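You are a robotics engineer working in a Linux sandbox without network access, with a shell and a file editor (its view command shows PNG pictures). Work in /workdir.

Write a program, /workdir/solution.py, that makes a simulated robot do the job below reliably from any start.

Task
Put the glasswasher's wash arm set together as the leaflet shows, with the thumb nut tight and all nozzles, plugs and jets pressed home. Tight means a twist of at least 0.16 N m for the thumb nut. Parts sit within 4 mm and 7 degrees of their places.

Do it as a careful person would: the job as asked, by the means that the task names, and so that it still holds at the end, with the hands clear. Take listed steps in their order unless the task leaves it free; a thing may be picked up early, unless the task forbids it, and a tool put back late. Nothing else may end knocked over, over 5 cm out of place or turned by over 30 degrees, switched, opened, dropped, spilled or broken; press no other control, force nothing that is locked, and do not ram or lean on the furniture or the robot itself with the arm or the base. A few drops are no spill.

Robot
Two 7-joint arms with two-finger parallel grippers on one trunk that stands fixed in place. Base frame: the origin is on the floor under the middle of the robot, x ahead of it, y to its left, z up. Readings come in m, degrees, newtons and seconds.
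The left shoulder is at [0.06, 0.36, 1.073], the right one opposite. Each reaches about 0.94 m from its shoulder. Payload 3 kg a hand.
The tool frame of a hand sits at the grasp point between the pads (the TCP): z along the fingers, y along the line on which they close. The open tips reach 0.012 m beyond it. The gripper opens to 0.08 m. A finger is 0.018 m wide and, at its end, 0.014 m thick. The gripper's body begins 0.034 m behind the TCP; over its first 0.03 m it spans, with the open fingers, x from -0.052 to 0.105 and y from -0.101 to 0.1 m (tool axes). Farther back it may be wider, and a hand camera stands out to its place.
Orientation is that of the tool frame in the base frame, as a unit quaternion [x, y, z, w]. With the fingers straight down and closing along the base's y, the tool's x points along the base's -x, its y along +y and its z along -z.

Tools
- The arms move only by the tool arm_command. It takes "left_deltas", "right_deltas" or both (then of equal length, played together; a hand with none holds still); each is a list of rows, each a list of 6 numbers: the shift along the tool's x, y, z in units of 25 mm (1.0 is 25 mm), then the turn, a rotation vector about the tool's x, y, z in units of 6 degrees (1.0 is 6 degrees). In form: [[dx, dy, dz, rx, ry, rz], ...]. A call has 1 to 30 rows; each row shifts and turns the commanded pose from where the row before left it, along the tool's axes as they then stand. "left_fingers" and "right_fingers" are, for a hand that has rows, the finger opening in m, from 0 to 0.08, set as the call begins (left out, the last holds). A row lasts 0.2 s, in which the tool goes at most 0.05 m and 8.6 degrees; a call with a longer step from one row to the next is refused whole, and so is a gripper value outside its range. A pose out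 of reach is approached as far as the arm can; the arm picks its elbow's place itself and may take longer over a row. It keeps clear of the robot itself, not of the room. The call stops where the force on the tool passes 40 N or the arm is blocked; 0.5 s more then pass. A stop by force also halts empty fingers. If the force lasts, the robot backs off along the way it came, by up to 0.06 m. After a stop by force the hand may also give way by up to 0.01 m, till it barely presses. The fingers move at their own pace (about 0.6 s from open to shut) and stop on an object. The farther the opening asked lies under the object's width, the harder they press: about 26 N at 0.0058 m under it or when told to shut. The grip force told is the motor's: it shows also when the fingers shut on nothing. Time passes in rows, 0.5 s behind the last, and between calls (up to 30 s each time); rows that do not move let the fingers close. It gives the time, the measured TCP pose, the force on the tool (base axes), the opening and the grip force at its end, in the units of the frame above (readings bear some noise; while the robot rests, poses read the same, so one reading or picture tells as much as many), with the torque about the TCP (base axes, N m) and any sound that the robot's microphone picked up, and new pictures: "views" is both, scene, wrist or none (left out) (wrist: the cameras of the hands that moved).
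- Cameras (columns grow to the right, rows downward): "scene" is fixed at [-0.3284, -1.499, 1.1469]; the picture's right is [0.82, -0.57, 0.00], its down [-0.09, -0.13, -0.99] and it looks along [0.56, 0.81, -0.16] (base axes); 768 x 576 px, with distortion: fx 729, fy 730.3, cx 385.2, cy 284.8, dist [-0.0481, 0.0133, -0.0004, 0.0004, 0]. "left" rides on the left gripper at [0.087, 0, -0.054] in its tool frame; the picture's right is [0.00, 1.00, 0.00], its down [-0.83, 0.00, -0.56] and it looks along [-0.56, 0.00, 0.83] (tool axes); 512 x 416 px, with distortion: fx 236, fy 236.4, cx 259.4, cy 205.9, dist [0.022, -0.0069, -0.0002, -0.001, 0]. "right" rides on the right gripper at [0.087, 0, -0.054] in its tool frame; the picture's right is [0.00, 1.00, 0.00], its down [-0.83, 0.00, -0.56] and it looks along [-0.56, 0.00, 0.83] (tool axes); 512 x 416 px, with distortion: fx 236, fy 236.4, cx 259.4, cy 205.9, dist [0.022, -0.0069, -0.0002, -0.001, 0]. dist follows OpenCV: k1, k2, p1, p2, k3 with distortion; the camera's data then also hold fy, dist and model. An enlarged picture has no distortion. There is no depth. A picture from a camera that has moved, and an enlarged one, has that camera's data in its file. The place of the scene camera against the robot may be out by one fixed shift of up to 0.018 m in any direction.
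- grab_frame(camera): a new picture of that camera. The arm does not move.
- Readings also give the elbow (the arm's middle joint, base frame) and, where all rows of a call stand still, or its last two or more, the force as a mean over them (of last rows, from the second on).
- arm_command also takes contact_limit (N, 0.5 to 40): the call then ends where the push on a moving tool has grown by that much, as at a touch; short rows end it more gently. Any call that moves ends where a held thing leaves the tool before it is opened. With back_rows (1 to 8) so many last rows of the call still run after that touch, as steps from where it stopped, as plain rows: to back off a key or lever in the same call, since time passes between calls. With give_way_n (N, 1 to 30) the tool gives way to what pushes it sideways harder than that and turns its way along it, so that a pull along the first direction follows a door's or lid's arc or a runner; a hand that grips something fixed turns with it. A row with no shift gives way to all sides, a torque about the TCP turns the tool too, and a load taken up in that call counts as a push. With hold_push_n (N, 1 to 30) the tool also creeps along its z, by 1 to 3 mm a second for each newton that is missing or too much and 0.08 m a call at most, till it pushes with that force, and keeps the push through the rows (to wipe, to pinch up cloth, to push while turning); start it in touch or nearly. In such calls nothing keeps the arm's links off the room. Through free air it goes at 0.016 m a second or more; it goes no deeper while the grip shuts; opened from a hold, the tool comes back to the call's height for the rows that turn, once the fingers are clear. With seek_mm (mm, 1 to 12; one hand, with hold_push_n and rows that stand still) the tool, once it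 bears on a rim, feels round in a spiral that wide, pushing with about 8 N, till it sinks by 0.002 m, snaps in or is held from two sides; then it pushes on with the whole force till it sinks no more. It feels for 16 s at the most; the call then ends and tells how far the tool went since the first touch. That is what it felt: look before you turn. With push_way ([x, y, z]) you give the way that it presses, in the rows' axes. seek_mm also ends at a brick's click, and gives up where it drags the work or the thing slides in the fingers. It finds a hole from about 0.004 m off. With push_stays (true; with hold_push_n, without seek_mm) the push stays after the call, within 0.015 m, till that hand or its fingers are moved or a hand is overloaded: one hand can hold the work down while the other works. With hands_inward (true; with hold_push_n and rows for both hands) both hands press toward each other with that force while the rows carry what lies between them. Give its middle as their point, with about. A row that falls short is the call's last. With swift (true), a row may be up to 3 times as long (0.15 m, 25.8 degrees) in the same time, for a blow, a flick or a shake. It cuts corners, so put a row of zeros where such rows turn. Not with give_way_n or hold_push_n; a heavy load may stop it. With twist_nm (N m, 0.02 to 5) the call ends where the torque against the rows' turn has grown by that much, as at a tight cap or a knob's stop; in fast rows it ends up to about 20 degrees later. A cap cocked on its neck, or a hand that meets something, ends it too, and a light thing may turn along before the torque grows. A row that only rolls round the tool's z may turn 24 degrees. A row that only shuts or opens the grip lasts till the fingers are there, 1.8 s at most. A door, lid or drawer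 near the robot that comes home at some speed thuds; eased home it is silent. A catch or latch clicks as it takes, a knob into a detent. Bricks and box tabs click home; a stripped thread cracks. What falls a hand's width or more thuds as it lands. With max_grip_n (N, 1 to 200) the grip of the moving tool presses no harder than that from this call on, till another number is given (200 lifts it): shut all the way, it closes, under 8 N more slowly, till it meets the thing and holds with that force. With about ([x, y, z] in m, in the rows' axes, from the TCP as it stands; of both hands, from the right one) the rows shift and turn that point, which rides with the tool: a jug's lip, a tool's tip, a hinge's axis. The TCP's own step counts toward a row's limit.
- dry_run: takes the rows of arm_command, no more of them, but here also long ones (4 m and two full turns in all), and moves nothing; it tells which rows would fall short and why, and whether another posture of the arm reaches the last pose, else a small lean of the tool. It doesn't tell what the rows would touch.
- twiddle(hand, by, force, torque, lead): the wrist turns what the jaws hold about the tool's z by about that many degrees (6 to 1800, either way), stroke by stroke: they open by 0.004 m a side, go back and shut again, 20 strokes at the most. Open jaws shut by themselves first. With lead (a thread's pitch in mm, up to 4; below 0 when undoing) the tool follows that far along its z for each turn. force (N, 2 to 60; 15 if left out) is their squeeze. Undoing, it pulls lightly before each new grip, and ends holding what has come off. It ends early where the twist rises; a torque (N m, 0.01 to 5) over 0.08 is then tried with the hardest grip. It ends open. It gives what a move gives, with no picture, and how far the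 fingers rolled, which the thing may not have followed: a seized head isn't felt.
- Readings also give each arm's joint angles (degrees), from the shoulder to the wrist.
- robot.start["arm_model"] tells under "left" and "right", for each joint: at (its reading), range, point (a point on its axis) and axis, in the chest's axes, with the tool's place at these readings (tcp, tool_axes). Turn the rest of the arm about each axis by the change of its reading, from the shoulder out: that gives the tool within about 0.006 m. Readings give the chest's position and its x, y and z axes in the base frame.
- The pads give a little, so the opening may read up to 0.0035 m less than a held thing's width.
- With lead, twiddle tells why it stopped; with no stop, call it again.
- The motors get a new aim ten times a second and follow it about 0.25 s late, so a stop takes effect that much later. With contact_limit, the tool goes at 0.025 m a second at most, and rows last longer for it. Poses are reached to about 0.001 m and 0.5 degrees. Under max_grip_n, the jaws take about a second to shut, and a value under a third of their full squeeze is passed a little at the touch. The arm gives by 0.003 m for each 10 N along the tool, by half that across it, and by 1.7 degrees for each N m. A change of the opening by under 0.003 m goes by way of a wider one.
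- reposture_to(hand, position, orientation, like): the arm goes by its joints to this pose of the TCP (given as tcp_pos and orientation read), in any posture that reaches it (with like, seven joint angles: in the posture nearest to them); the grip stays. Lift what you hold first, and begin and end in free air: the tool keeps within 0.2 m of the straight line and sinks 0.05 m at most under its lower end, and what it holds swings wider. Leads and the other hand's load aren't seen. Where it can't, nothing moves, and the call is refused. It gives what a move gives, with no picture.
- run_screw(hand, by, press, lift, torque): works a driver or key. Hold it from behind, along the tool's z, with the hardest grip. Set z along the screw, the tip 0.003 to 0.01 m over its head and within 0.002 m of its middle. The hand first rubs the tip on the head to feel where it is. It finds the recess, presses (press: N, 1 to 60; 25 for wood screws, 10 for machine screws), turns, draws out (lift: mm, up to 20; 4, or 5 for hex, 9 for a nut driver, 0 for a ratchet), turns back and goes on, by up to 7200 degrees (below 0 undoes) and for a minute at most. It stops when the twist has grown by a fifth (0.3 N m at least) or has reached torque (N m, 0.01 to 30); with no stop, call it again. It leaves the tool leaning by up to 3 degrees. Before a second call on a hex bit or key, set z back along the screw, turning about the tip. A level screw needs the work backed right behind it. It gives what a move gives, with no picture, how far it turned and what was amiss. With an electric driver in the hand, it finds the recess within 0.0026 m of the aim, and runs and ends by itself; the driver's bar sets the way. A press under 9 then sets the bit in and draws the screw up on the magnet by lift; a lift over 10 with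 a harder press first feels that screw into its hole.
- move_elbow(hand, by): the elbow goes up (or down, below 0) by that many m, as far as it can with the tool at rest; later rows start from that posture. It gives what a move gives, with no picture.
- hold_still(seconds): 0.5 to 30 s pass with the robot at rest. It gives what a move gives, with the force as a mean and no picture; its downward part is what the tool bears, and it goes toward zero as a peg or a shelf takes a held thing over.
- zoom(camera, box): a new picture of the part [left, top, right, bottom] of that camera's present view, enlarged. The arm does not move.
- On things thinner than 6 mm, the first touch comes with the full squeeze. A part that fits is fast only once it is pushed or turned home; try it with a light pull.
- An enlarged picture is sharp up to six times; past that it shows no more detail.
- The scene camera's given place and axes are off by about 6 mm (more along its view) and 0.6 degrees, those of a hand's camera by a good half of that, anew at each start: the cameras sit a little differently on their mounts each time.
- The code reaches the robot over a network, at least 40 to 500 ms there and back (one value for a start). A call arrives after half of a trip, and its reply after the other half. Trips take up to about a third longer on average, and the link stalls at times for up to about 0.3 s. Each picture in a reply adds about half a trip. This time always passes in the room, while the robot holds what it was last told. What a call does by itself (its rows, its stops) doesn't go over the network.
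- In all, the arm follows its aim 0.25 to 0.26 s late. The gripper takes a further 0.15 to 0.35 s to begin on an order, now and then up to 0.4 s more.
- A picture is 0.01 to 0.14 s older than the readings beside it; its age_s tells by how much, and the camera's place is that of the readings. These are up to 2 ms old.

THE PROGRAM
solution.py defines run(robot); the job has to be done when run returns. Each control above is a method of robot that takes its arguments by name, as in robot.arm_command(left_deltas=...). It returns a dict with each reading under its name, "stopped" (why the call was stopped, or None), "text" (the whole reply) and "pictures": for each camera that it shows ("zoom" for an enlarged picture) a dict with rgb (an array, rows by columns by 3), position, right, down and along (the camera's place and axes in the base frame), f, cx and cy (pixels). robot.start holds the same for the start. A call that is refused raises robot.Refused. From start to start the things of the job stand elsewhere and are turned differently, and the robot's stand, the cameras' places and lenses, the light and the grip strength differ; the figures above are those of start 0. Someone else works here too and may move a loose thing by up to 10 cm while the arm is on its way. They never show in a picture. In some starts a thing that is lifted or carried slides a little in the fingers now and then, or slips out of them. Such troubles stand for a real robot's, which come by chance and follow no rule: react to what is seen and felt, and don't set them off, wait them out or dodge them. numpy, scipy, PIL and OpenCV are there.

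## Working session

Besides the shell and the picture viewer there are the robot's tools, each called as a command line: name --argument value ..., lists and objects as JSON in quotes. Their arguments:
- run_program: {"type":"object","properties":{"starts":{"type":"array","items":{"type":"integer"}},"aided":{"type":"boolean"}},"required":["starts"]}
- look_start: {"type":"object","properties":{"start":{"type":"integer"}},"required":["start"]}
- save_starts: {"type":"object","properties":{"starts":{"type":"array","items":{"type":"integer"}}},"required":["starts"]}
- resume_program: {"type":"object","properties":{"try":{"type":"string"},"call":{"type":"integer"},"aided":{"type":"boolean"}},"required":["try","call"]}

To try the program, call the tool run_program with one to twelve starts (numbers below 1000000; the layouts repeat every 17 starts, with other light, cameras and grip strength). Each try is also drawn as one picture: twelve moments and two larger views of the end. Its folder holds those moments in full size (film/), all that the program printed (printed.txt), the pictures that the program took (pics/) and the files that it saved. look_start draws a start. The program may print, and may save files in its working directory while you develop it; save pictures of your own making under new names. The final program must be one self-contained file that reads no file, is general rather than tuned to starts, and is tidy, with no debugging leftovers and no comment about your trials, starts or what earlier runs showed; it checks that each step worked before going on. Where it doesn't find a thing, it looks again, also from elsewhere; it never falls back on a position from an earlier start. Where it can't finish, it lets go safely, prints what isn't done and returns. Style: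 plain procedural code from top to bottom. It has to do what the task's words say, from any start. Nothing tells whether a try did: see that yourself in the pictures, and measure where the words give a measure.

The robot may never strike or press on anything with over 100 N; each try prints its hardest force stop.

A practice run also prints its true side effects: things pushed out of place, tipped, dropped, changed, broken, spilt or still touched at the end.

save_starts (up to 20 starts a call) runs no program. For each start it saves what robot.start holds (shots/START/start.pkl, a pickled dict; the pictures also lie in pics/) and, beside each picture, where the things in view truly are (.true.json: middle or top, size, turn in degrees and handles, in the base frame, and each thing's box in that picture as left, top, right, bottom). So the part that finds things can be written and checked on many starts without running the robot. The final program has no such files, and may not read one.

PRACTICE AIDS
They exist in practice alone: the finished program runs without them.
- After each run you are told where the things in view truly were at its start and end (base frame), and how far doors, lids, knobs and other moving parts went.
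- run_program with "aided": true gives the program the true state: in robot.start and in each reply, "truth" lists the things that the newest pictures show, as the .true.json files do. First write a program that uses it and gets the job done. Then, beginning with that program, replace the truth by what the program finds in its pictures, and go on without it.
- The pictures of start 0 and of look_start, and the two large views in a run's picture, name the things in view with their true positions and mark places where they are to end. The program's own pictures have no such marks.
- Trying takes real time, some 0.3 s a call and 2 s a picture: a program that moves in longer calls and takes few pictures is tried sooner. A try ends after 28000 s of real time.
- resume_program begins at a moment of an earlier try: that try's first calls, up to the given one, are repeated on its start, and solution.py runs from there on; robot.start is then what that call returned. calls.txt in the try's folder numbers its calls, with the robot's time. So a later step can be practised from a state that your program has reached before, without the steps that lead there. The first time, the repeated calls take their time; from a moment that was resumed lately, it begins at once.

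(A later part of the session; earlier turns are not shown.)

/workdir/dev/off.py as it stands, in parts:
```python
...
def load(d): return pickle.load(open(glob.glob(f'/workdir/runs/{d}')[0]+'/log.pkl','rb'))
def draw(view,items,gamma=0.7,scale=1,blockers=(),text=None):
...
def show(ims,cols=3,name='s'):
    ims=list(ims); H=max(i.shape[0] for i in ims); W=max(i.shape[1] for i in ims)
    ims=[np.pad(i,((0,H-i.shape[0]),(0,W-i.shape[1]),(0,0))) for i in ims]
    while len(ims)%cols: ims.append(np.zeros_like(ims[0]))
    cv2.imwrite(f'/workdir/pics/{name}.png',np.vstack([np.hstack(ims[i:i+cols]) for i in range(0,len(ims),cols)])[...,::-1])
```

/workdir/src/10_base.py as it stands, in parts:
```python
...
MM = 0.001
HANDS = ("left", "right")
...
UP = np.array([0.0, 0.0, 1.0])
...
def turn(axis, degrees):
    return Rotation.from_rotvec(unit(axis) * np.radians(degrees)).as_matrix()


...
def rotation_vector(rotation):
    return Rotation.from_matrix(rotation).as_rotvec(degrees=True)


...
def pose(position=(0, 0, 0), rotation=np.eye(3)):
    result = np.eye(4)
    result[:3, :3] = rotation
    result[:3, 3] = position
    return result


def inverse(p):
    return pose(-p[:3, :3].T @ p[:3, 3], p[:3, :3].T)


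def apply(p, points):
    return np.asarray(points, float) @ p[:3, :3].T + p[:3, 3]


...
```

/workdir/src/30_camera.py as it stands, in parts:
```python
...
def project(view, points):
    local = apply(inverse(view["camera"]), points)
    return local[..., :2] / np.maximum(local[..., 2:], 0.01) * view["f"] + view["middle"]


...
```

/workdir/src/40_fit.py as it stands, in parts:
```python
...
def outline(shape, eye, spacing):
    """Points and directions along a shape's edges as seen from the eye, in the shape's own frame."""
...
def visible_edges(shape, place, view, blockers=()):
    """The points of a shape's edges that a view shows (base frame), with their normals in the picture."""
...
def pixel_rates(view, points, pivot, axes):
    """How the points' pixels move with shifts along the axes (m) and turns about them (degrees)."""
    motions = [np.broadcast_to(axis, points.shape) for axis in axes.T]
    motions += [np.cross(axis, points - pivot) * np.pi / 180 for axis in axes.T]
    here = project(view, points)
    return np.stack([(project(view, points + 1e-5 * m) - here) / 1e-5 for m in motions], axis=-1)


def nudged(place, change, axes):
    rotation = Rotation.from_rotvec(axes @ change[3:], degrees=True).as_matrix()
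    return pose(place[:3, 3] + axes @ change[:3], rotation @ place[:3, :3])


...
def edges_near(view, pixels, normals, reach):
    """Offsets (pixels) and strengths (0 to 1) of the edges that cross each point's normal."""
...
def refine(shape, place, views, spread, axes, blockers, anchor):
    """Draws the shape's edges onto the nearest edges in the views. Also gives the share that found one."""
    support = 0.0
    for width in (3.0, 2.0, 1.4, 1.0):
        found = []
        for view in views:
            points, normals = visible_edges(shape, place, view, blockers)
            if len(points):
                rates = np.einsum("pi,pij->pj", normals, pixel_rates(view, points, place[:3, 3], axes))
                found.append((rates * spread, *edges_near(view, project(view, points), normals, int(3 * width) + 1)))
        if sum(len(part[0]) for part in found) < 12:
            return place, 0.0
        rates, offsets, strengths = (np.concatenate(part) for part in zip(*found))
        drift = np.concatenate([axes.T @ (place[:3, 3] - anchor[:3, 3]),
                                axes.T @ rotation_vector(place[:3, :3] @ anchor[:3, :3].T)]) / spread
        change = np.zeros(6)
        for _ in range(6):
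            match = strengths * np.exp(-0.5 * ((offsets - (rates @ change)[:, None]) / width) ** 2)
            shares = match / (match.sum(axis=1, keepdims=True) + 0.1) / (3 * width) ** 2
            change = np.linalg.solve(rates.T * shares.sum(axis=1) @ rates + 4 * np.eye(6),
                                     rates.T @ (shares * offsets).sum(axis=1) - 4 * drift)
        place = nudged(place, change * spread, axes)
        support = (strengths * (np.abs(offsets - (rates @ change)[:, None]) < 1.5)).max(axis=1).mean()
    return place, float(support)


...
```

View /workdir/pics/s.png

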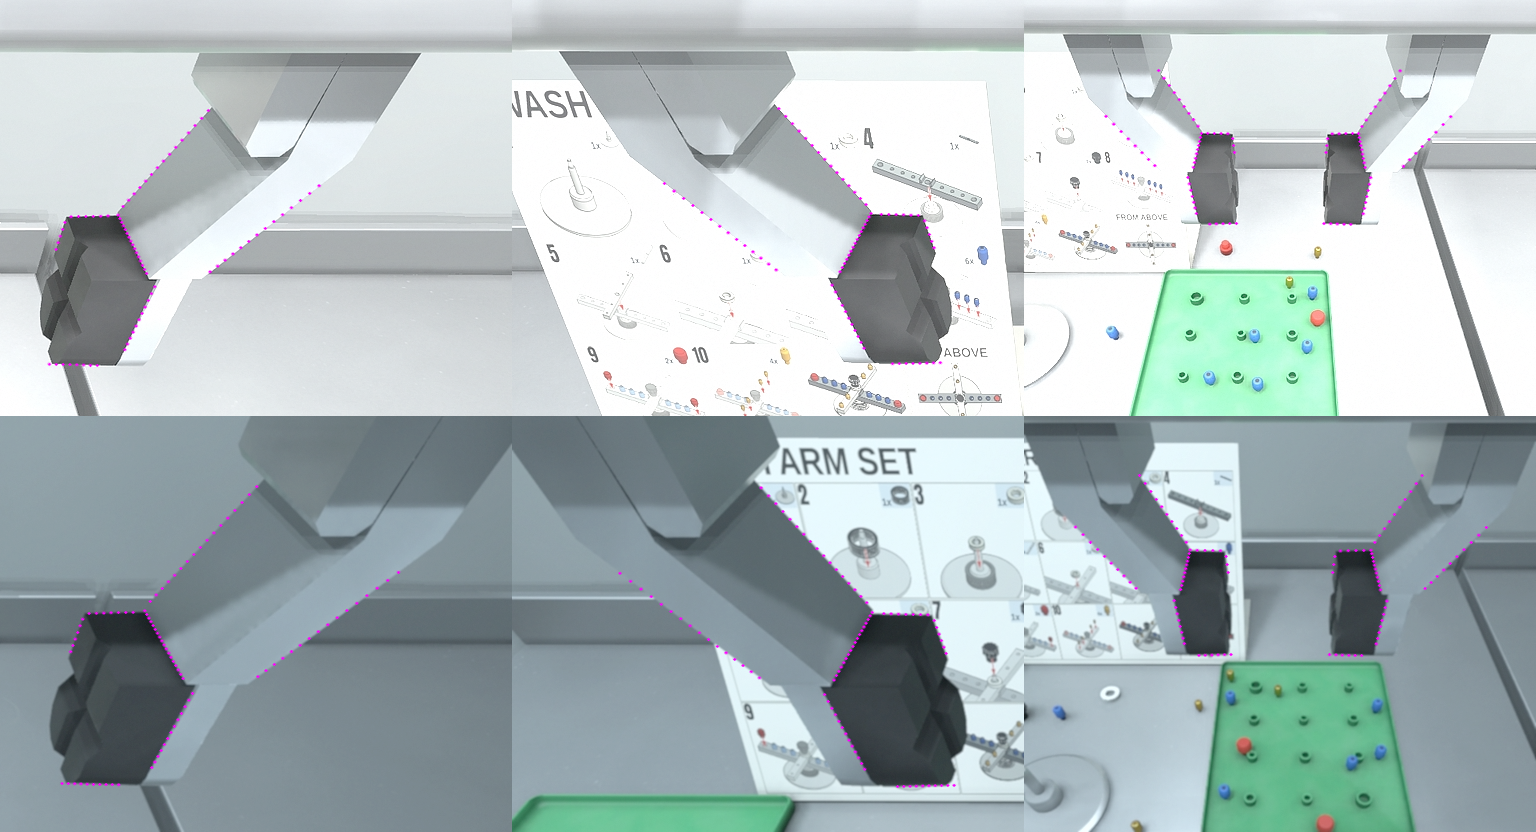

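View /workdir/start0/pics/000_scene.png

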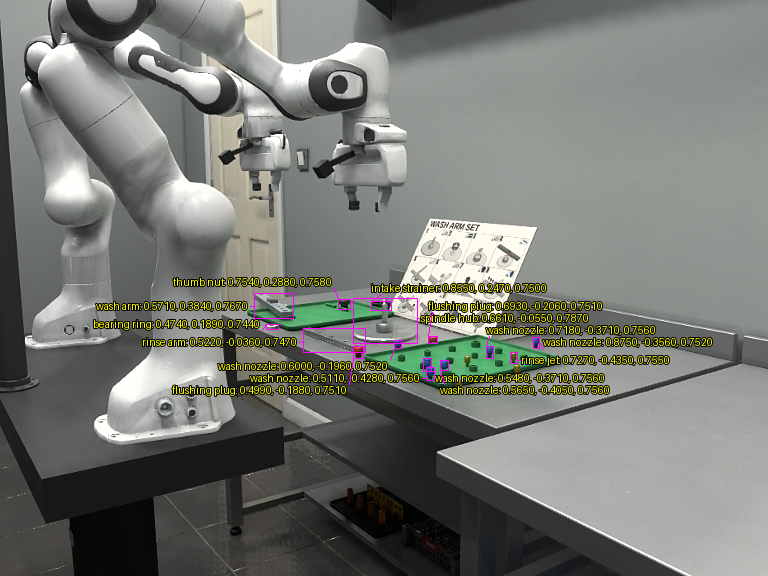

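```bash
cd /workdir && cat shots/0/pics/*scene.true.json | python3 -c "
import json,sys
d=json.load(sys.stdin)
print(type(d))
for t in (d if isinstance(d,list) else d.get('things',d)): print(t)
"; ls shots/0 shots/0/pics
```

```text
<class 'dict'>
{'name': 'spindle hub', 'centre': [0.661, -0.055, 0.787], 'size': [0.156, 0.156, 0.094], 'yaw': 34.0, 'tilt': 0, 'foot_top_z': [0.74, 0.834], 'box': [353, 298, 417, 343]}
{'name': 'intake strainer', 'centre': [0.855, 0.247, 0.75], 'size': [0.058, 0.058, 0.02], 'yaw': 2.0, 'tilt': 0, 'foot_top_z': [0.74, 0.76], 'box': [371, 301, 391, 310]}
{'name': 'bearing ring', 'centre': [0.626, 0.432, 0.744], 'size': [0.03, 0.029, 0.008], 'yaw': -178.0, 'tilt': 0, 'foot_top_z': [0.74, 0.748]}
{'name': 'bearing ring', 'centre': [0.474, 0.189, 0.744], 'size': [0.03, 0.029, 0.008], 'yaw': 14.0, 'tilt': 0, 'foot_top_z': [0.74, 0.748], 'box': [266, 324, 278, 329]}
{'name': 'wash arm', 'centre': [0.571, 0.384, 0.767], 'size': [0.292, 0.032, 0.027], 'yaw': -100.0, 'tilt': 1, 'foot_top_z': [0.751, 0.783], 'box': [254, 293, 293, 318]}
{'name': 'rinse arm', 'centre': [0.522, -0.036, 0.747], 'size': [0.244, 0.022, 0.014], 'yaw': -89.0, 'tilt': 0, 'foot_top_z': [0.74, 0.754], 'box': [303, 328, 365, 352]}
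{'name': 'thumb nut', 'centre': [0.754, 0.288, 0.758], 'size': [0.034, 0.034, 0.028], 'yaw': 165.0, 'tilt': 0, 'foot_top_z': [0.744, 0.772], 'box': [338, 299, 350, 309]}
{'name': 'wash nozzle', 'centre': [0.6, -0.196, 0.752], 'size': [0.015, 0.015, 0.025], 'yaw': -45.0, 'tilt': 0, 'foot_top_z': [0.74, 0.765], 'box': [394, 340, 401, 348]}
{'name': 'wash nozzle', 'centre': [0.548, -0.371, 0.756], 'size': [0.015, 0.015, 0.025], 'yaw': 87.0, 'tilt': 0, 'foot_top_z': [0.744, 0.769], 'box': [423, 358, 431, 371]}
{'name': 'wash nozzle', 'centre': [0.565, -0.405, 0.756], 'size': [0.015, 0.015, 0.025], 'yaw': -89.0, 'tilt': 0, 'foot_top_z': [0.744, 0.769], 'box': [440, 360, 448, 370]}
{'name': 'wash nozzle', 'centre': [0.875, -0.356, 0.752], 'size': [0.015, 0.015, 0.025], 'yaw': 99.0, 'tilt': 0, 'foot_top_z': [0.74, 0.765], 'box': [533, 337, 539, 348]}
{'name': 'wash nozzle', 'centre': [0.511, -0.428, 0.756], 'size': [0.015, 0.015, 0.025], 'yaw': -43.0, 'tilt': 0, 'foot_top_z': [0.744, 0.769], 'box': [426, 367, 434, 380]}
{'name': 'wash nozzle', 'centre': [0.718, -0.371, 0.756], 'size': [0.015, 0.015, 0.025], 'yaw': -43.0, 'tilt': 0, 'foot_top_z': [0.744, 0.769], 'box': [486, 346, 493, 358]}
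{'name': 'flushing plug', 'centre': [0.693, -0.206, 0.751], 'size': [0.022, 0.022, 0.023], 'yaw': -31.0, 'tilt': 0, 'foot_top_z': [0.74, 0.763], 'box': [428, 336, 437, 343]}
{'name': 'flushing plug', 'centre': [0.499, -0.188, 0.751], 'size': [0.022, 0.022, 0.023], 'yaw': -36.0, 'tilt': 0, 'foot_top_z': [0.74, 0.763], 'box': [353, 346, 363, 358]}
{'name': 'rinse jet', 'centre': [0.727, -0.435, 0.755], 'size': [0.012, 0.012, 0.023], 'yaw': 135.0, 'tilt': 0, 'foot_top_z': [0.744, 0.767], 'box': [510, 352, 517, 363]}
shots/0:
pics
start.pkl

shots/0/pics:
000_left.json
000_left.png
000_left.true.json
000_right.json
000_right.png
000_right.true.json
000_scene.json
000_scene.png
000_scene.true.json
```

```bash
cd /workdir
cd dev && cat > m1.py <<'E'
from off import *
L=load('005_start0'); cor=pickle.load(open('/workdir/runs/005_start0/cor.pkl','rb'))
K=[k for k in L['keep'] if k['tag'] not in('leaf','fing')]
ims=[]
for i,k in enumerate(K):
    v=k['view']; print(i,k['tag'],v['hand'],v['f'],list(v.keys()) if i==0 else '')
    ims.append(draw(v,[],text=f"{i} {k['tag']}",scale=0.62))
show(ims,6)
print(cor)
E
python3 m1.py
```

```text
0 spindle hub left 615.5 ['hand', 'rgb', 'f', 'middle', 'given', 'opening', 'camera', 'tool']
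1 spindle hub left 1406.7 
2 spindle hub left 1422.6 
3 spindle hub left 618.6 
4 spindle hub left 1406.7 
5 spindle hub left 1406.7 
6 intake strainer left 1301.1 
7 intake strainer left 1293.8 
8 thumb nut left 1406.7 
9 thumb nut left 1422.6 
10 bearing ring left 1405.1 
11 bearing ring left 1422.6 
12 wash arm left 403.6 
13 wash arm left 1406.7 
14 wash arm left 1406.7 
15 wash arm left 401.9 
16 wash arm left 1422.6 
17 wash arm left 1426.4 
18 rinse arm left 420.6 
19 rinse arm left 1406.7 
20 rinse arm left 1247.8 
21 rinse arm left 419.8 
22 rinse arm left 1406.7 
23 rinse arm left 1406.7 
24 wash nozzle right 1405.1 
25 wash nozzle right 1405.1 
26 flushing plug right 1405.1 
27 flushing plug right 1422.6 
28 rinse jet right 1422.6 
29 rinse jet right 1422.6 
{'left': (array([[ 0.001, -0.827, -0.563,  0.087],
       [ 1.   ,  0.001,  0.001, -0.   ],
       [ 0.   , -0.563,  0.827, -0.054],
       [ 0.   ,  0.   ,  0.   ,  1.   ]]), array([[ 1.   ,  0.003,  0.002,  0.   ],
       [-0.003,  1.   , -0.005,  0.003],
       [-0.002,  0.005,  1.   ,  0.005],
       [ 0.   ,  0.   ,  0.   ,  1.   ]])), 'right': (array([[ 0.001, -0.827, -0.562,  0.087],
       [ 1.   ,  0.001, -0.   ,  0.001],
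       [ 0.001, -0.562,  0.827, -0.053],
       [ 0.   ,  0.   ,  0.   ,  1.   ]]), array([[ 1.   ,  0.002,  0.003, -0.004],
       [-0.002,  1.   ,  0.   ,  0.003],
       [-0.003, -0.   ,  1.   ,  0.002],
       [ 0.   ,  0.   ,  0.   ,  1.   ]]))}
```

View /workdir/pics/s.png

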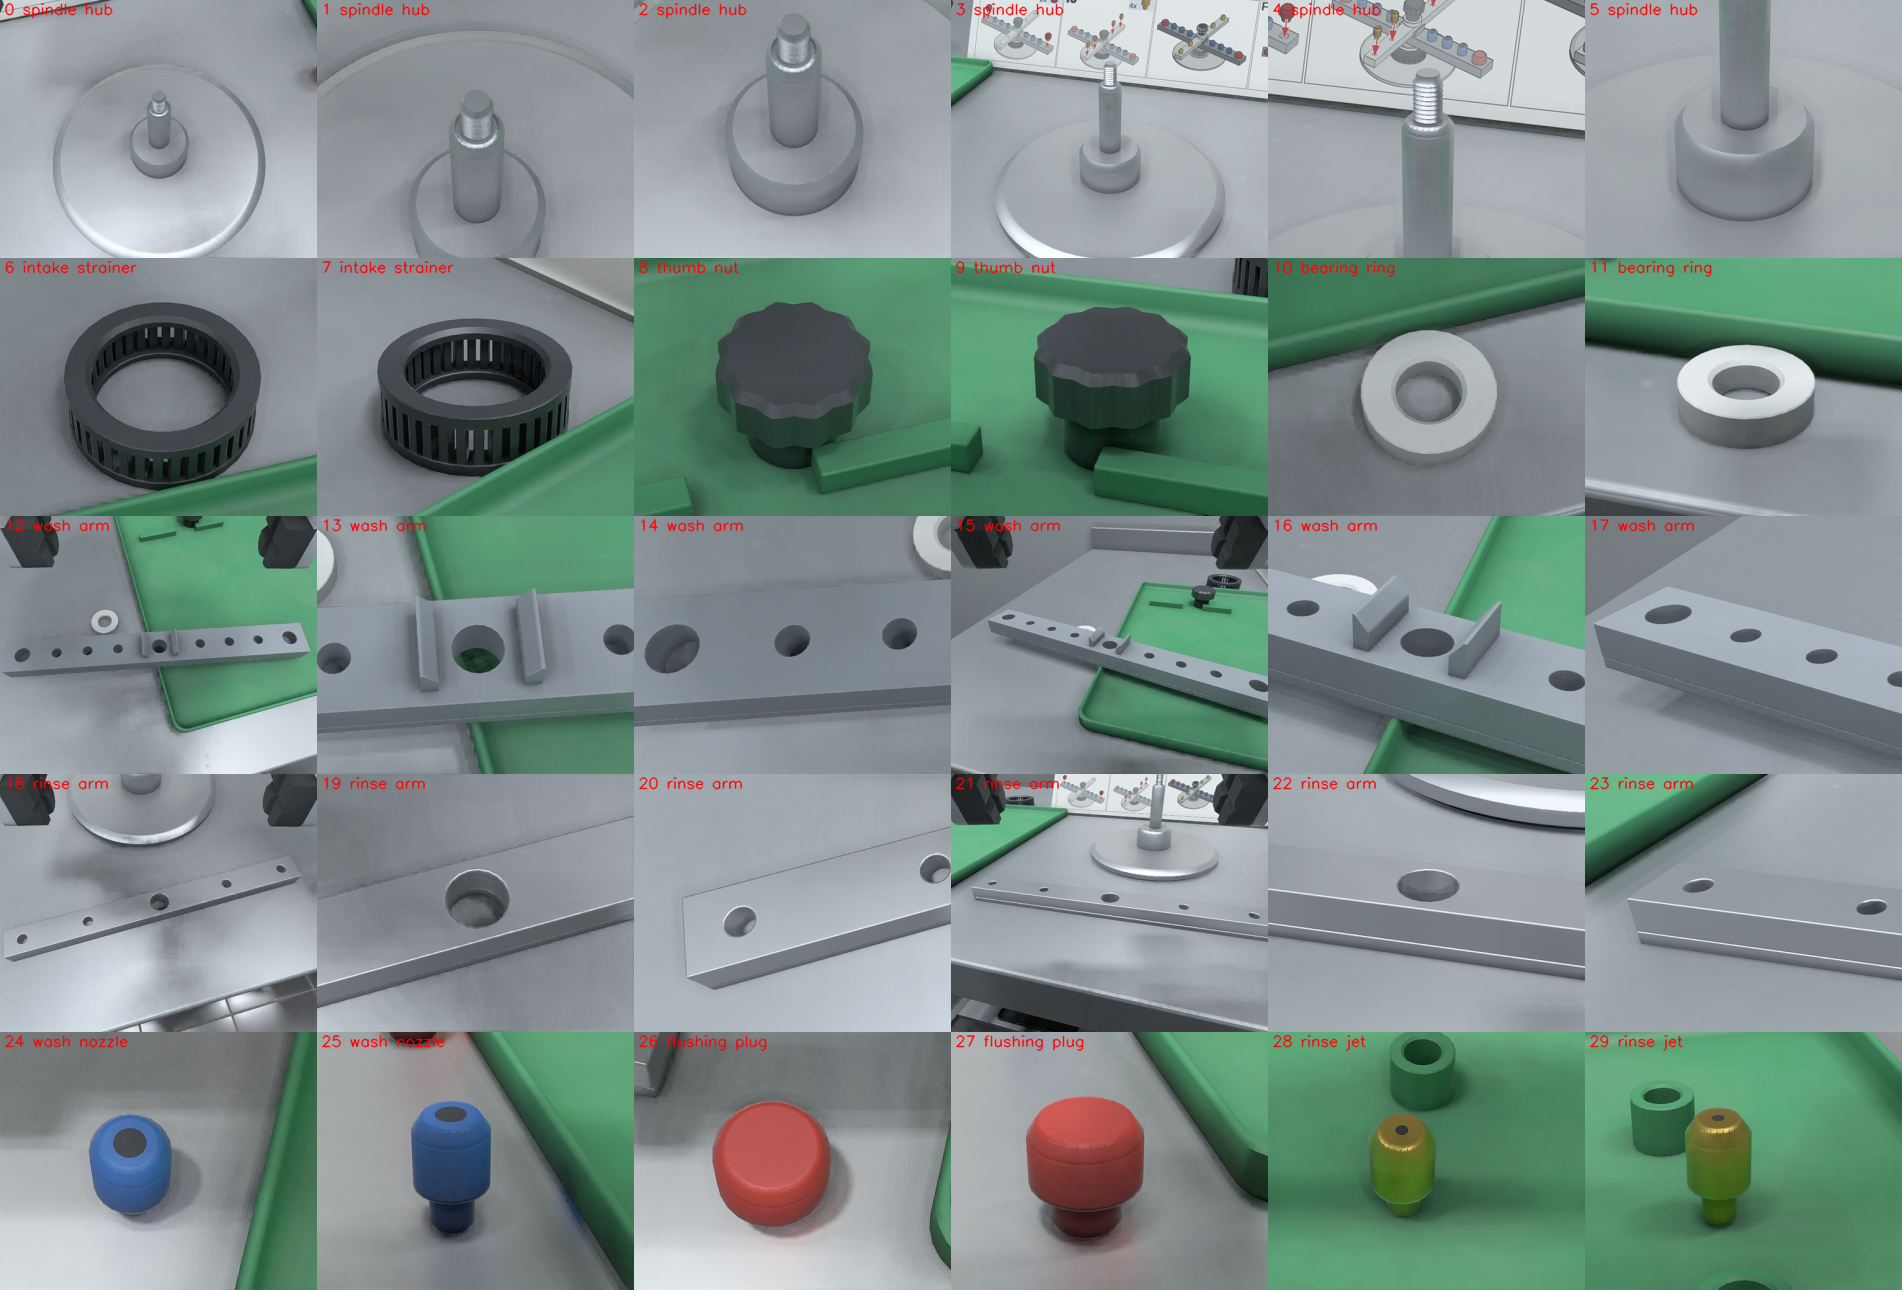

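```bash
cd /workdir && cat > src/35_shapes.py <<'E'
# ---------------------------------------------------------------- the shapes of things (mm)

FAINT = 0.005


def make_shape(profile=(), rims=(), lines=(), boxes=(), holes=()):
    """A shape in its own frame: z is up and the origin is in the middle of its underside.

    profile: (radius, z) of a turned body; boxes: (low corner, high corner); holes: (x, radius, floor z).
    Its visible edges are the profile's outline, rims (x, radius, z) and lines (one end, other end).
    """
    parts = {"profile": profile, "rims": rims, "lines": lines, "boxes": boxes, "holes": holes}
    return {name: np.array(value, float) * MM for name, value in parts.items()}


def fingers_shape(width):
    """The two fingers in the tool frame, with the edges of theirs that the hand's camera sees."""
    edges = np.array([[(6.50, -1.26, 10.59), (6.51, 8.06, 10.84)], [(9.11, 9.41, 6.17), (9.11, 9.47, -6.02)],
                      [(8.55, 8.00, -6.87), (-8.55, 7.99, -6.90)], [(-9.30, 7.59, -6.10), (-9.30, 0.50, -5.91)],
                      [(-8.86, 0.22, -5.83), (-8.64, 0.05, -0.27)], [(-8.92, 8.41, -7.32), (-10.05, 16.38, -21.19)],
                      [(9.05, 16.10, -7.34), (10.42, 23.65, -20.71)]])
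    blocks = np.array([[(-9.5, -1.5, -7.5), (9.5, 15.5, 12)], [(-10.5, 8, -15), (10.5, 21, -7)],
                       [(-11, 11, -34), (11, 27, -15)]])
    apart = np.array([0, width / 2 / MM, 0])
    mirror = np.array([1, -1, 1])
    return make_shape(lines=[*(edges + apart), *((edges + apart) * mirror)],
                      boxes=[*(blocks + apart), *np.sort((blocks + apart) * mirror, axis=1)])


E
cd dev && cat > cal.py <<'E'
from off import *
def finger_cal(run):
    L=load(run); out={}
    for h in HANDS:
        m=L['rig']['mount'][h]
        V=[dict(k['view']) for k in L['keep'] if k['tag']=='fing' and k['view']['hand']==h][:2]
        for v in V: w=v.pop('opening'); v['camera']=m
        T,sup=fit(dict(fingers_shape(w),boxes=[]),np.eye(4),V,[9,9,16],0.5,axes=m[:3,:3])
        out[h]=inverse(m)@inverse(T)@m
    return out,L
if __name__=='__main__':
    for s in(0,1,2,3,4,5,7,8,13):
        c,L=finger_cal(f'006_start{s}')
        for h in HANDS:
            m=L['rig']['mount'][h]; print(s,h,m[:3,3]*1000,rotation_vector(m[:3,:3]),c[h][:3,3]*1000,rotation_vector(c[h][:3,:3]))
E
python3 cal.py
cat > m2.py <<'E'
from cal import *
cor,_=finger_cal('006_start0')
L=load('005_start0')
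K=[k for k in L['keep'] if k['tag'] not in('leaf','fing')]
V=[dict(k['view'],camera=k['view']['given']@cor[k['view']['hand']]) for k in K]
def turned(profile,rims=(),hole=None):
    return make_shape(profile=profile,rims=[(0,r,z) for r,z in rims],holes=[(0,*hole)] if hole else ())
def pfit(make,par,free,place,views,sp=(3,3,3,.01,.01,.01),widths=(5,3,2,1.5,1,1)):
    par=dict(par); sp=np.array(sp)*[MM,MM,MM,1,1,1]
    global outline
    for w in widths:
        A=[];O=[];S=[]
        sh=make(**par)
        for v in views:
            P,N=visible_edges(sh,place,v)
            if not len(P): continue
            u=project(v,P); R=np.einsum('pi,pij->pj',N,pixel_rates(v,P,place[:3,3],np.eye(3)))*sp
            eye=apply(inverse(place),v['camera'][:3,3]); cols=[]
            for f in free:
                d=0.002
                for sg in(1,-1):
                    s2=make(**dict(par,**{f:par[f]+sg*d})); s=6*np.linalg.norm(eye)/v['f']
                    p0=outline(sh,eye,s)[0]; p1=outline(s2,eye,s)[0]
                    if len(p0)==len(p1): break
                from scipy.spatial import cKDTree
                idx=cKDTree(apply(place,p0)).query(P)[1]
                cols.append(((project(v,apply(place,p1[idx]))-u)*N).sum(1)/(sg*d))
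            A.append(np.column_stack([R,*cols])); o,s=edges_near(v,u,N,int(3*w)+1); O.append(o); S.append(s)
        A,O,S=map(np.concatenate,(A,O,S)); x=np.zeros(A.shape[1])
        for _ in range(8):
            m=S*np.exp(-.5*((O-(A@x)[:,None])/w)**2); sh_=m/(m.sum(1,keepdims=True)+.1)/(3*w)**2
            x=np.linalg.solve(A.T*sh_.sum(1)@A+np.eye(len(x))*0.5,A.T@(sh_*O).sum(1))
        place=nudged(place,x[:6]*sp,np.eye(3))
        for f,d in zip(free,x[6:]): par[f]+=d
    sup=(S*(np.abs(O-(A@x)[:,None])<1.5)).max(1).mean()
    print(make.__name__,place[:3,3]*1000,rotation_vector(place[:3,:3]),round(sup,2),{k:round(float(v),2) for k,v in par.items()})
    return make(**par),place
E
cat > m3.py <<'E'
from m2 import *
def hub(R=78,R2=73,h0=3,h=8,rb=20,hb=27,rb2=18,hb2=30,rs=7,hs=78,rs2=5,hs2=80,rt=4,ht=92.5,rt2=3):
    return turned([(R,0),(R,h0),(R2,h),(rb,h+.01),(rb,hb),(rb2,hb2),(rs,hb2+.01),(rs,hs),(rs2,hs2),(rt,hs2+.01),(rt,ht),(rt2,94)],[(R,h0),(R2,h),(rb,h+.02),(rb2,hb2),(rs,hb2+.02),(rs2,hs2),(rt2,94)])
def strainer(R=29,ri=20.5,rc=22.5): return turned([(R,0),(R,20)],[(R,0),(R,20),(rc,20)],(ri,-1))
def nut(R=16.5,rn=9,hn=14,h=25.5,r2=14.5): return turned([(rn,0),(rn,hn),(R,hn+.01),(R,h),(r2,28)],[(rn,0),(R,hn+.02),(r2,28)])
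def ring(R=15,ri=7.4,hi=6.8): return turned([(R,0),(R,8)],[(R,0),(R,8),(ri,hi)],(ri,-1))
def nozzle(rs0=3.3,rs=4.3,hs=9,R=7.6,h=22,r2=5,rd=3,H=25): return turned([(rs0,0),(rs,1.2),(rs,hs),(R,hs+.01),(R,h),(r2,H)],[(rs0,0),(rs,1.2),(R,hs+.02),(R,h),(r2,H),(rd,H)])
def plug(rs0=5.5,rs=6.5,hs=9,R=11,h=20,r2=8.5,H=23): return turned([(rs0,0),(rs,1.2),(rs,hs),(R,hs+.01),(R,h),(r2,H)],[(rs0,0),(rs,1.2),(R,hs+.02),(R,h),(r2,H)])
def jet(rs0=2.3,rs=3.3,hs=8,R=6,h=20,r2=3.5,rd=1.2,H=23): return turned([(rs0,0),(rs,1.2),(rs,hs),(R,hs+.01),(R,h),(r2,H)],[(rs0,0),(rs,1.2),(R,hs+.02),(R,h),(r2,H),(rd,H)])
import inspect
ims=[]
for mk,P,idx in[(hub,(661,-55,740),range(6)),(strainer,(855,247,740),(6,7)),(nut,(754,288,744),(8,9)),(ring,(474,189,740),(10,11)),(nozzle,(600,-196,740),(24,25)),(plug,(499,-188,740),(26,27)),(jet,(727,-435,744),(28,29))]:
    par={k:float(p.default) for k,p in inspect.signature(mk).parameters.items()}
    vs=[V[i] for i in idx]
    pl,s=fit(mk(),pose(np.array(P)*MM),vs,[3,3,2],0)
    print(P,pl[:3,3]*1000,s)
    sh,pl=pfit(mk,par,[k for k in par if k!='H'],pl,vs,widths=(8,6,5,4,3,2,2,1.5,1,1) if mk==hub else(3,3,2,1.5,1,1))
    ims+=[draw(v,[(sh,pl)],scale=0.8) for v in vs]
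show(ims,5)
E
python3 m3.py
```

```text
0 left [ 87.2  -0.1 -53.9] [-26.791 -26.805  86.979] [0.556 2.62  5.04 ] [ 0.058 -0.001 -0.071]
0 right [ 86.5   0.6 -53.2] [-26.81  -26.825  86.968] [-4.525  2.682  1.146] [-0.045  0.005  0.054]
1 left [ 86.2   0.2 -53.9] [-26.803 -26.803  87.115] [-1.634 -2.086 -2.703] [-0.048  0.088  0.216]
1 right [ 84.4  -1.  -50.4] [-26.843 -26.795  87.109] [ -0.54   -1.883 -12.954] [ 0.022 -0.048 -0.123]
2 left [ 86.5  -1.  -54. ] [-26.776 -26.69   86.984] [ 0.614 -5.407 -2.105] [ 0.141 -0.054 -0.108]
2 right [ 87.5   0.1 -52.8] [-26.733 -26.674  86.975] [ 0.132  2.663 -0.243] [-0.034 -0.005 -0.001]
3 left [ 86.6  -0.6 -53.9] [-26.736 -26.816  87.14 ] [ 1.32  -0.834  2.759] [-0.078  0.036 -0.018]
3 right [ 87.1   0.7 -52.9] [-26.733 -26.818  87.131] [-1.895  3.3    4.101] [0.017 0.045 0.075]
4 left [ 87.3   0.2 -54.1] [-26.785 -26.86   87.105] [0.814 1.863 5.474] [-0.076 -0.02  -0.018]
4 right [ 86.    0.6 -52.9] [-26.735 -26.816  87.088] [0.947 0.945 0.796] [0.11  0.05  0.145]
5 left [ 86.5   0.1 -54. ] [-26.887 -26.854  86.996] [-3.214 -0.472  0.479] [ 0.078 -0.032 -0.07 ]
5 right [ 86.1  -0.9 -53.3] [-26.898 -26.888  87.043] [ 3.617 -1.085 -6.893] [-0.037 -0.116 -0.138]
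7 left [ 86.4   0.1 -53.6] [-26.781 -26.714  87.106] [ 0.038 -0.228  4.374] [-0.201 -0.086 -0.116]
7 right [ 86.   -0.5 -53. ] [-26.798 -26.773  87.094] [ 1.475 -1.226 -3.997] [0.063 0.014 0.017]
8 left [ 87.4  -0.1 -53.7] [-26.878 -26.75   87.064] [2.288 0.97  3.642] [ 0.053 -0.091 -0.218]
8 right [ 86.2  -0.2 -53.2] [-26.908 -26.821  87.053] [-2.473 -1.246 -0.473] [0.103 0.112 0.195]
13 left [ 86.6  -0.8 -53.9] [-26.8   -26.81   87.051] [ 0.37   2.578 -6.681] [ 0.06  -0.213 -0.529]
13 right [ 87.2   0.5 -53. ] [-26.787 -26.777  87.045] [-3.446 -1.744 -2.695] [-0.181  0.003  0.051]
(661, -55, 740) [660.898 -55.14  744.355] 0.5427130460739136
hub [661.137 -55.193 741.285] [ 0.    -0.011  0.   ] 0.88 {'R': 77.78, 'R2': 71.49, 'h0': 1.86, 'h': 12.16, 'rb': 20.4, 'hb': 28.27, 'rb2': 17.94, 'hb2': 34.25, 'rs': 6.96, 'hs': 78.58, 'rs2': 5.68, 'hs2': 81.04, 'rt': 3.37, 'ht': 92.57, 'rt2': 2.94}
(855, 247, 740) [855.317 245.837 741.25 ] 0.737616240978241
strainer [855.104 245.947 741.473] [-0.002  0.002 -0.   ] 0.81 {'R': 28.73, 'ri': 20.5, 'rc': 22.69}
(754, 288, 744) [753.69  287.688 745.911] 0.40780484676361084
nut [754.034 287.783 745.668] [ 0.002 -0.    -0.   ] 0.56 {'R': 16.75, 'rn': 10.69, 'hn': 16.21, 'h': 25.88, 'r2': 14.42}
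(474, 189, 740) [474.073 188.973 740.831] 0.6643187403678894
ring [473.993 188.909 740.861] [ 0.001 -0.003  0.   ] 0.79 {'R': 14.9, 'ri': 7.47, 'hi': 7.05}
(600, -196, 740) [ 600.039 -195.78   740.124] 0.7324097752571106
nozzle [ 600.159 -195.763  740.043] [0.    0.001 0.   ] 0.88 {'rs0': 3.41, 'rs': 4.49, 'hs': 9.96, 'R': 7.49, 'h': 21.94, 'r2': 5.69, 'rd': 2.95, 'H': 25.0}
(499, -188, 740) [ 499.547 -188.349  739.961] 0.600764274597168
plug [ 499.618 -188.328  739.628] [-0.001 -0.002 -0.   ] 0.87 {'rs0': 5.37, 'rs': 6.79, 'hs': 10.51, 'R': 11.02, 'h': 20.35, 'r2': 9.39, 'H': 23.0}
(727, -435, 744) [ 727.519 -434.645  744.468] 0.46324241161346436
jet [ 727.573 -434.673  744.003] [ 0.     0.001 -0.   ] 0.81 {'rs0': 2.03, 'rs': 3.47, 'hs': 8.78, 'R': 6.17, 'h': 19.78, 'r2': 4.13, 'rd': 1.15, 'H': 23.0}
```

View /workdir/pics/s.png

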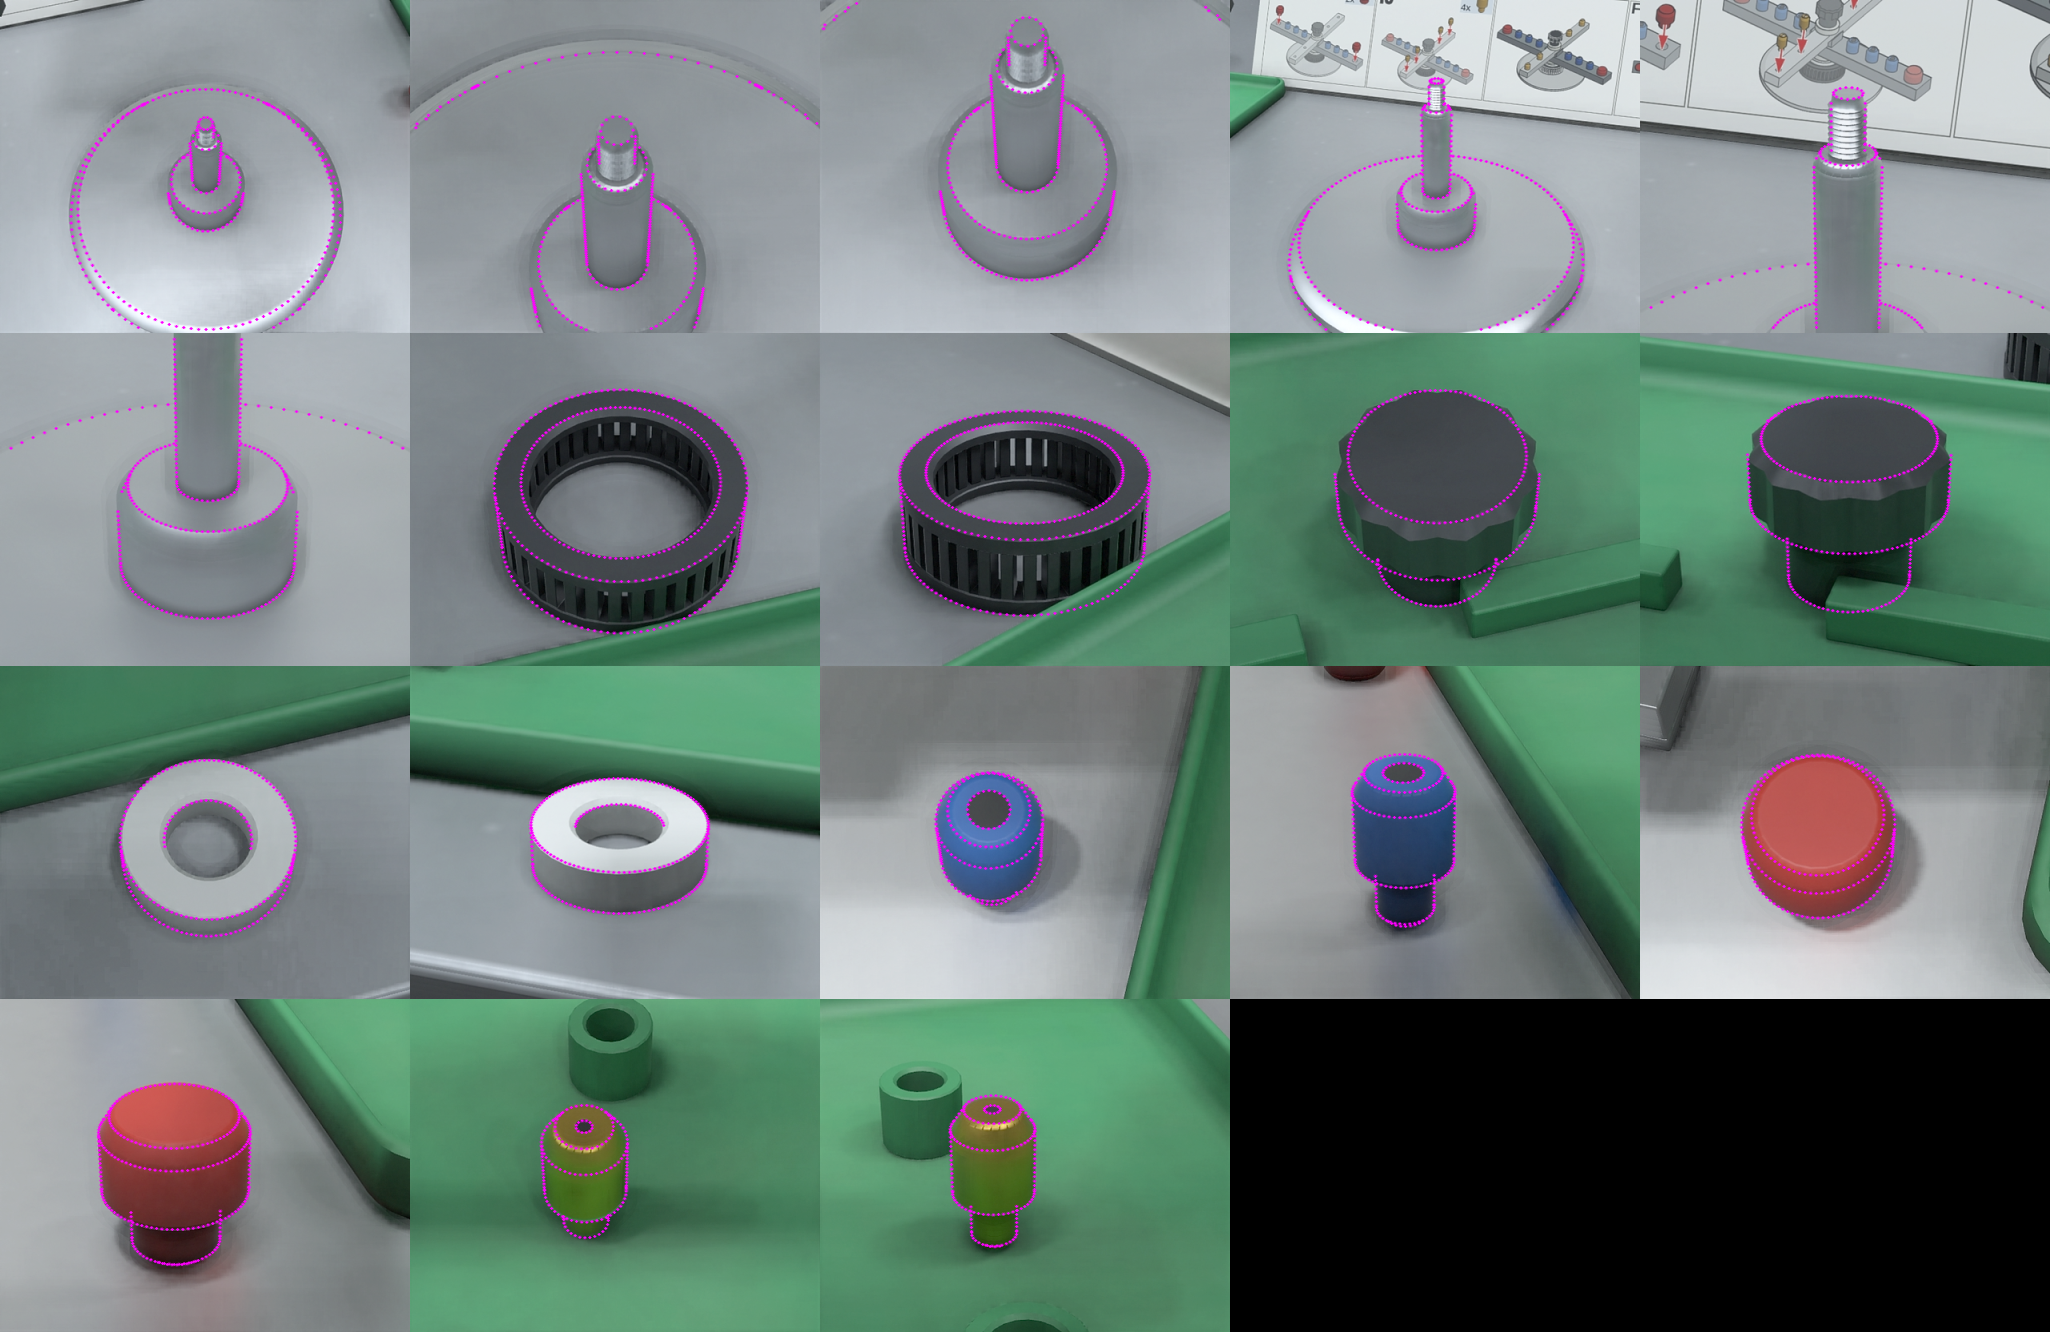

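```bash
cd /workdir/dev && cat > m4.py <<'E'
from m2 import *
import inspect
def box_lines(lo,hi):
    c=[np.where(b,hi,lo) for b in itertools.product((0,1),repeat=3)]
    return [(c[i],c[i|k]) for i in range(8) for k in(1,2,4) if not i&k]
def wash(L=146,W=16,H=18,rc=7.3,x1=40,x2=69,x3=98,x4=130,rn=4.6,rp=7,a=11.5,b=16.5,ht=27,hm=22,t=15.5,w=13):
    holes=[(0,rc,-1)]+[(s*x,r,6) for s in(1,-1) for x,r in((x1,rn),(x2,rn),(x3,rn),(x4,rp))]
    lines=box_lines((-L,-W,0),(L,W,H))
    for s in(1,-1):
        pr=[(a,H+.01),(a,hm),(t,ht),(b,ht),(b,H+.01)]
        lines+=[((s*x,-w,z),(s*x,w,z)) for x,z in pr[:2]+pr[3:]]
        lines+=[((s*p[0],y,p[1]),(s*q[0],y,q[1])) for y in(-w,w) for p,q in zip(pr,pr[1:])]
    return make_shape(lines=lines,rims=[(x,r,H) for x,r,_ in holes],holes=holes,boxes=[((-L,-W,0),(L,W,H)),((a,-w,H),(b,w,hm)),((-b,-w,H),(-a,w,hm)),((t-1,-w,H),(b,w,ht-1.5)),((-b,-w,H),(-t+1,w,ht-1.5))])
def rinse(L=122,W=11,H=14,rc=7.3,x1=58,x2=108,r=3.6,seam=3):
    holes=[(0,rc,-1)]+[(s*x,r,4) for s in(1,-1) for x in(x1,x2)]
    return make_shape(lines=box_lines((-L,-W,0),(L,W,H))+[((-L,y,seam),(L,y,seam)) for y in(-W,W)],rims=[(x,r,H) for x,r,_ in holes],holes=holes,boxes=[((-L,-W,0),(L,W,H))])
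ims=[]
for mk,P,yaw,idx in[(wash,(571,384,753),-100,range(12,18)),(rinse,(522,-36,740),-89,range(18,24))]:
    par={k:float(p.default) for k,p in inspect.signature(mk).parameters.items()}
    vs=[V[i] for i in idx]
    pl,s=fit(mk(),pose(np.array(P)*MM,turn(UP,yaw)),vs,[3,3,3],1.5)
    print(P,pl[:3,3]*1000,s)
    sh,pl=pfit(mk,par,list(par),pl,vs,sp=(3,3,3,1,1,1),widths=(6,5,4,3,2,2,1.5,1,1))
    ims+=[draw(v,[(sh,pl)],scale=1) for v in vs]
show(ims,4)
E
python3 m4.py
```

```text
(571, 384, 753) [571.12  383.743 752.949] 0.6901151537895203
wash [571.116 383.661 754.928] [   1.343    0.26  -100.566] 0.85 {'L': 146.53, 'W': 15.83, 'H': 16.09, 'rc': 7.32, 'x1': 40.1, 'x2': 68.95, 'x3': 97.86, 'x4': 129.71, 'rn': 4.66, 'rp': 7.11, 'a': 11.79, 'b': 16.38, 'ht': 27.43, 'hm': 22.84, 't': 15.77, 'w': 11.89}
(522, -36, 740) [522.267 -36.035 741.051] 0.7456337213516235
rinse [521.969 -36.385 741.293] [  0.431  -0.273 -88.666] 0.84 {'L': 121.29, 'W': 10.57, 'H': 14.16, 'rc': 7.63, 'x1': 57.83, 'x2': 107.43, 'r': 3.92, 'seam': 3.49}
```

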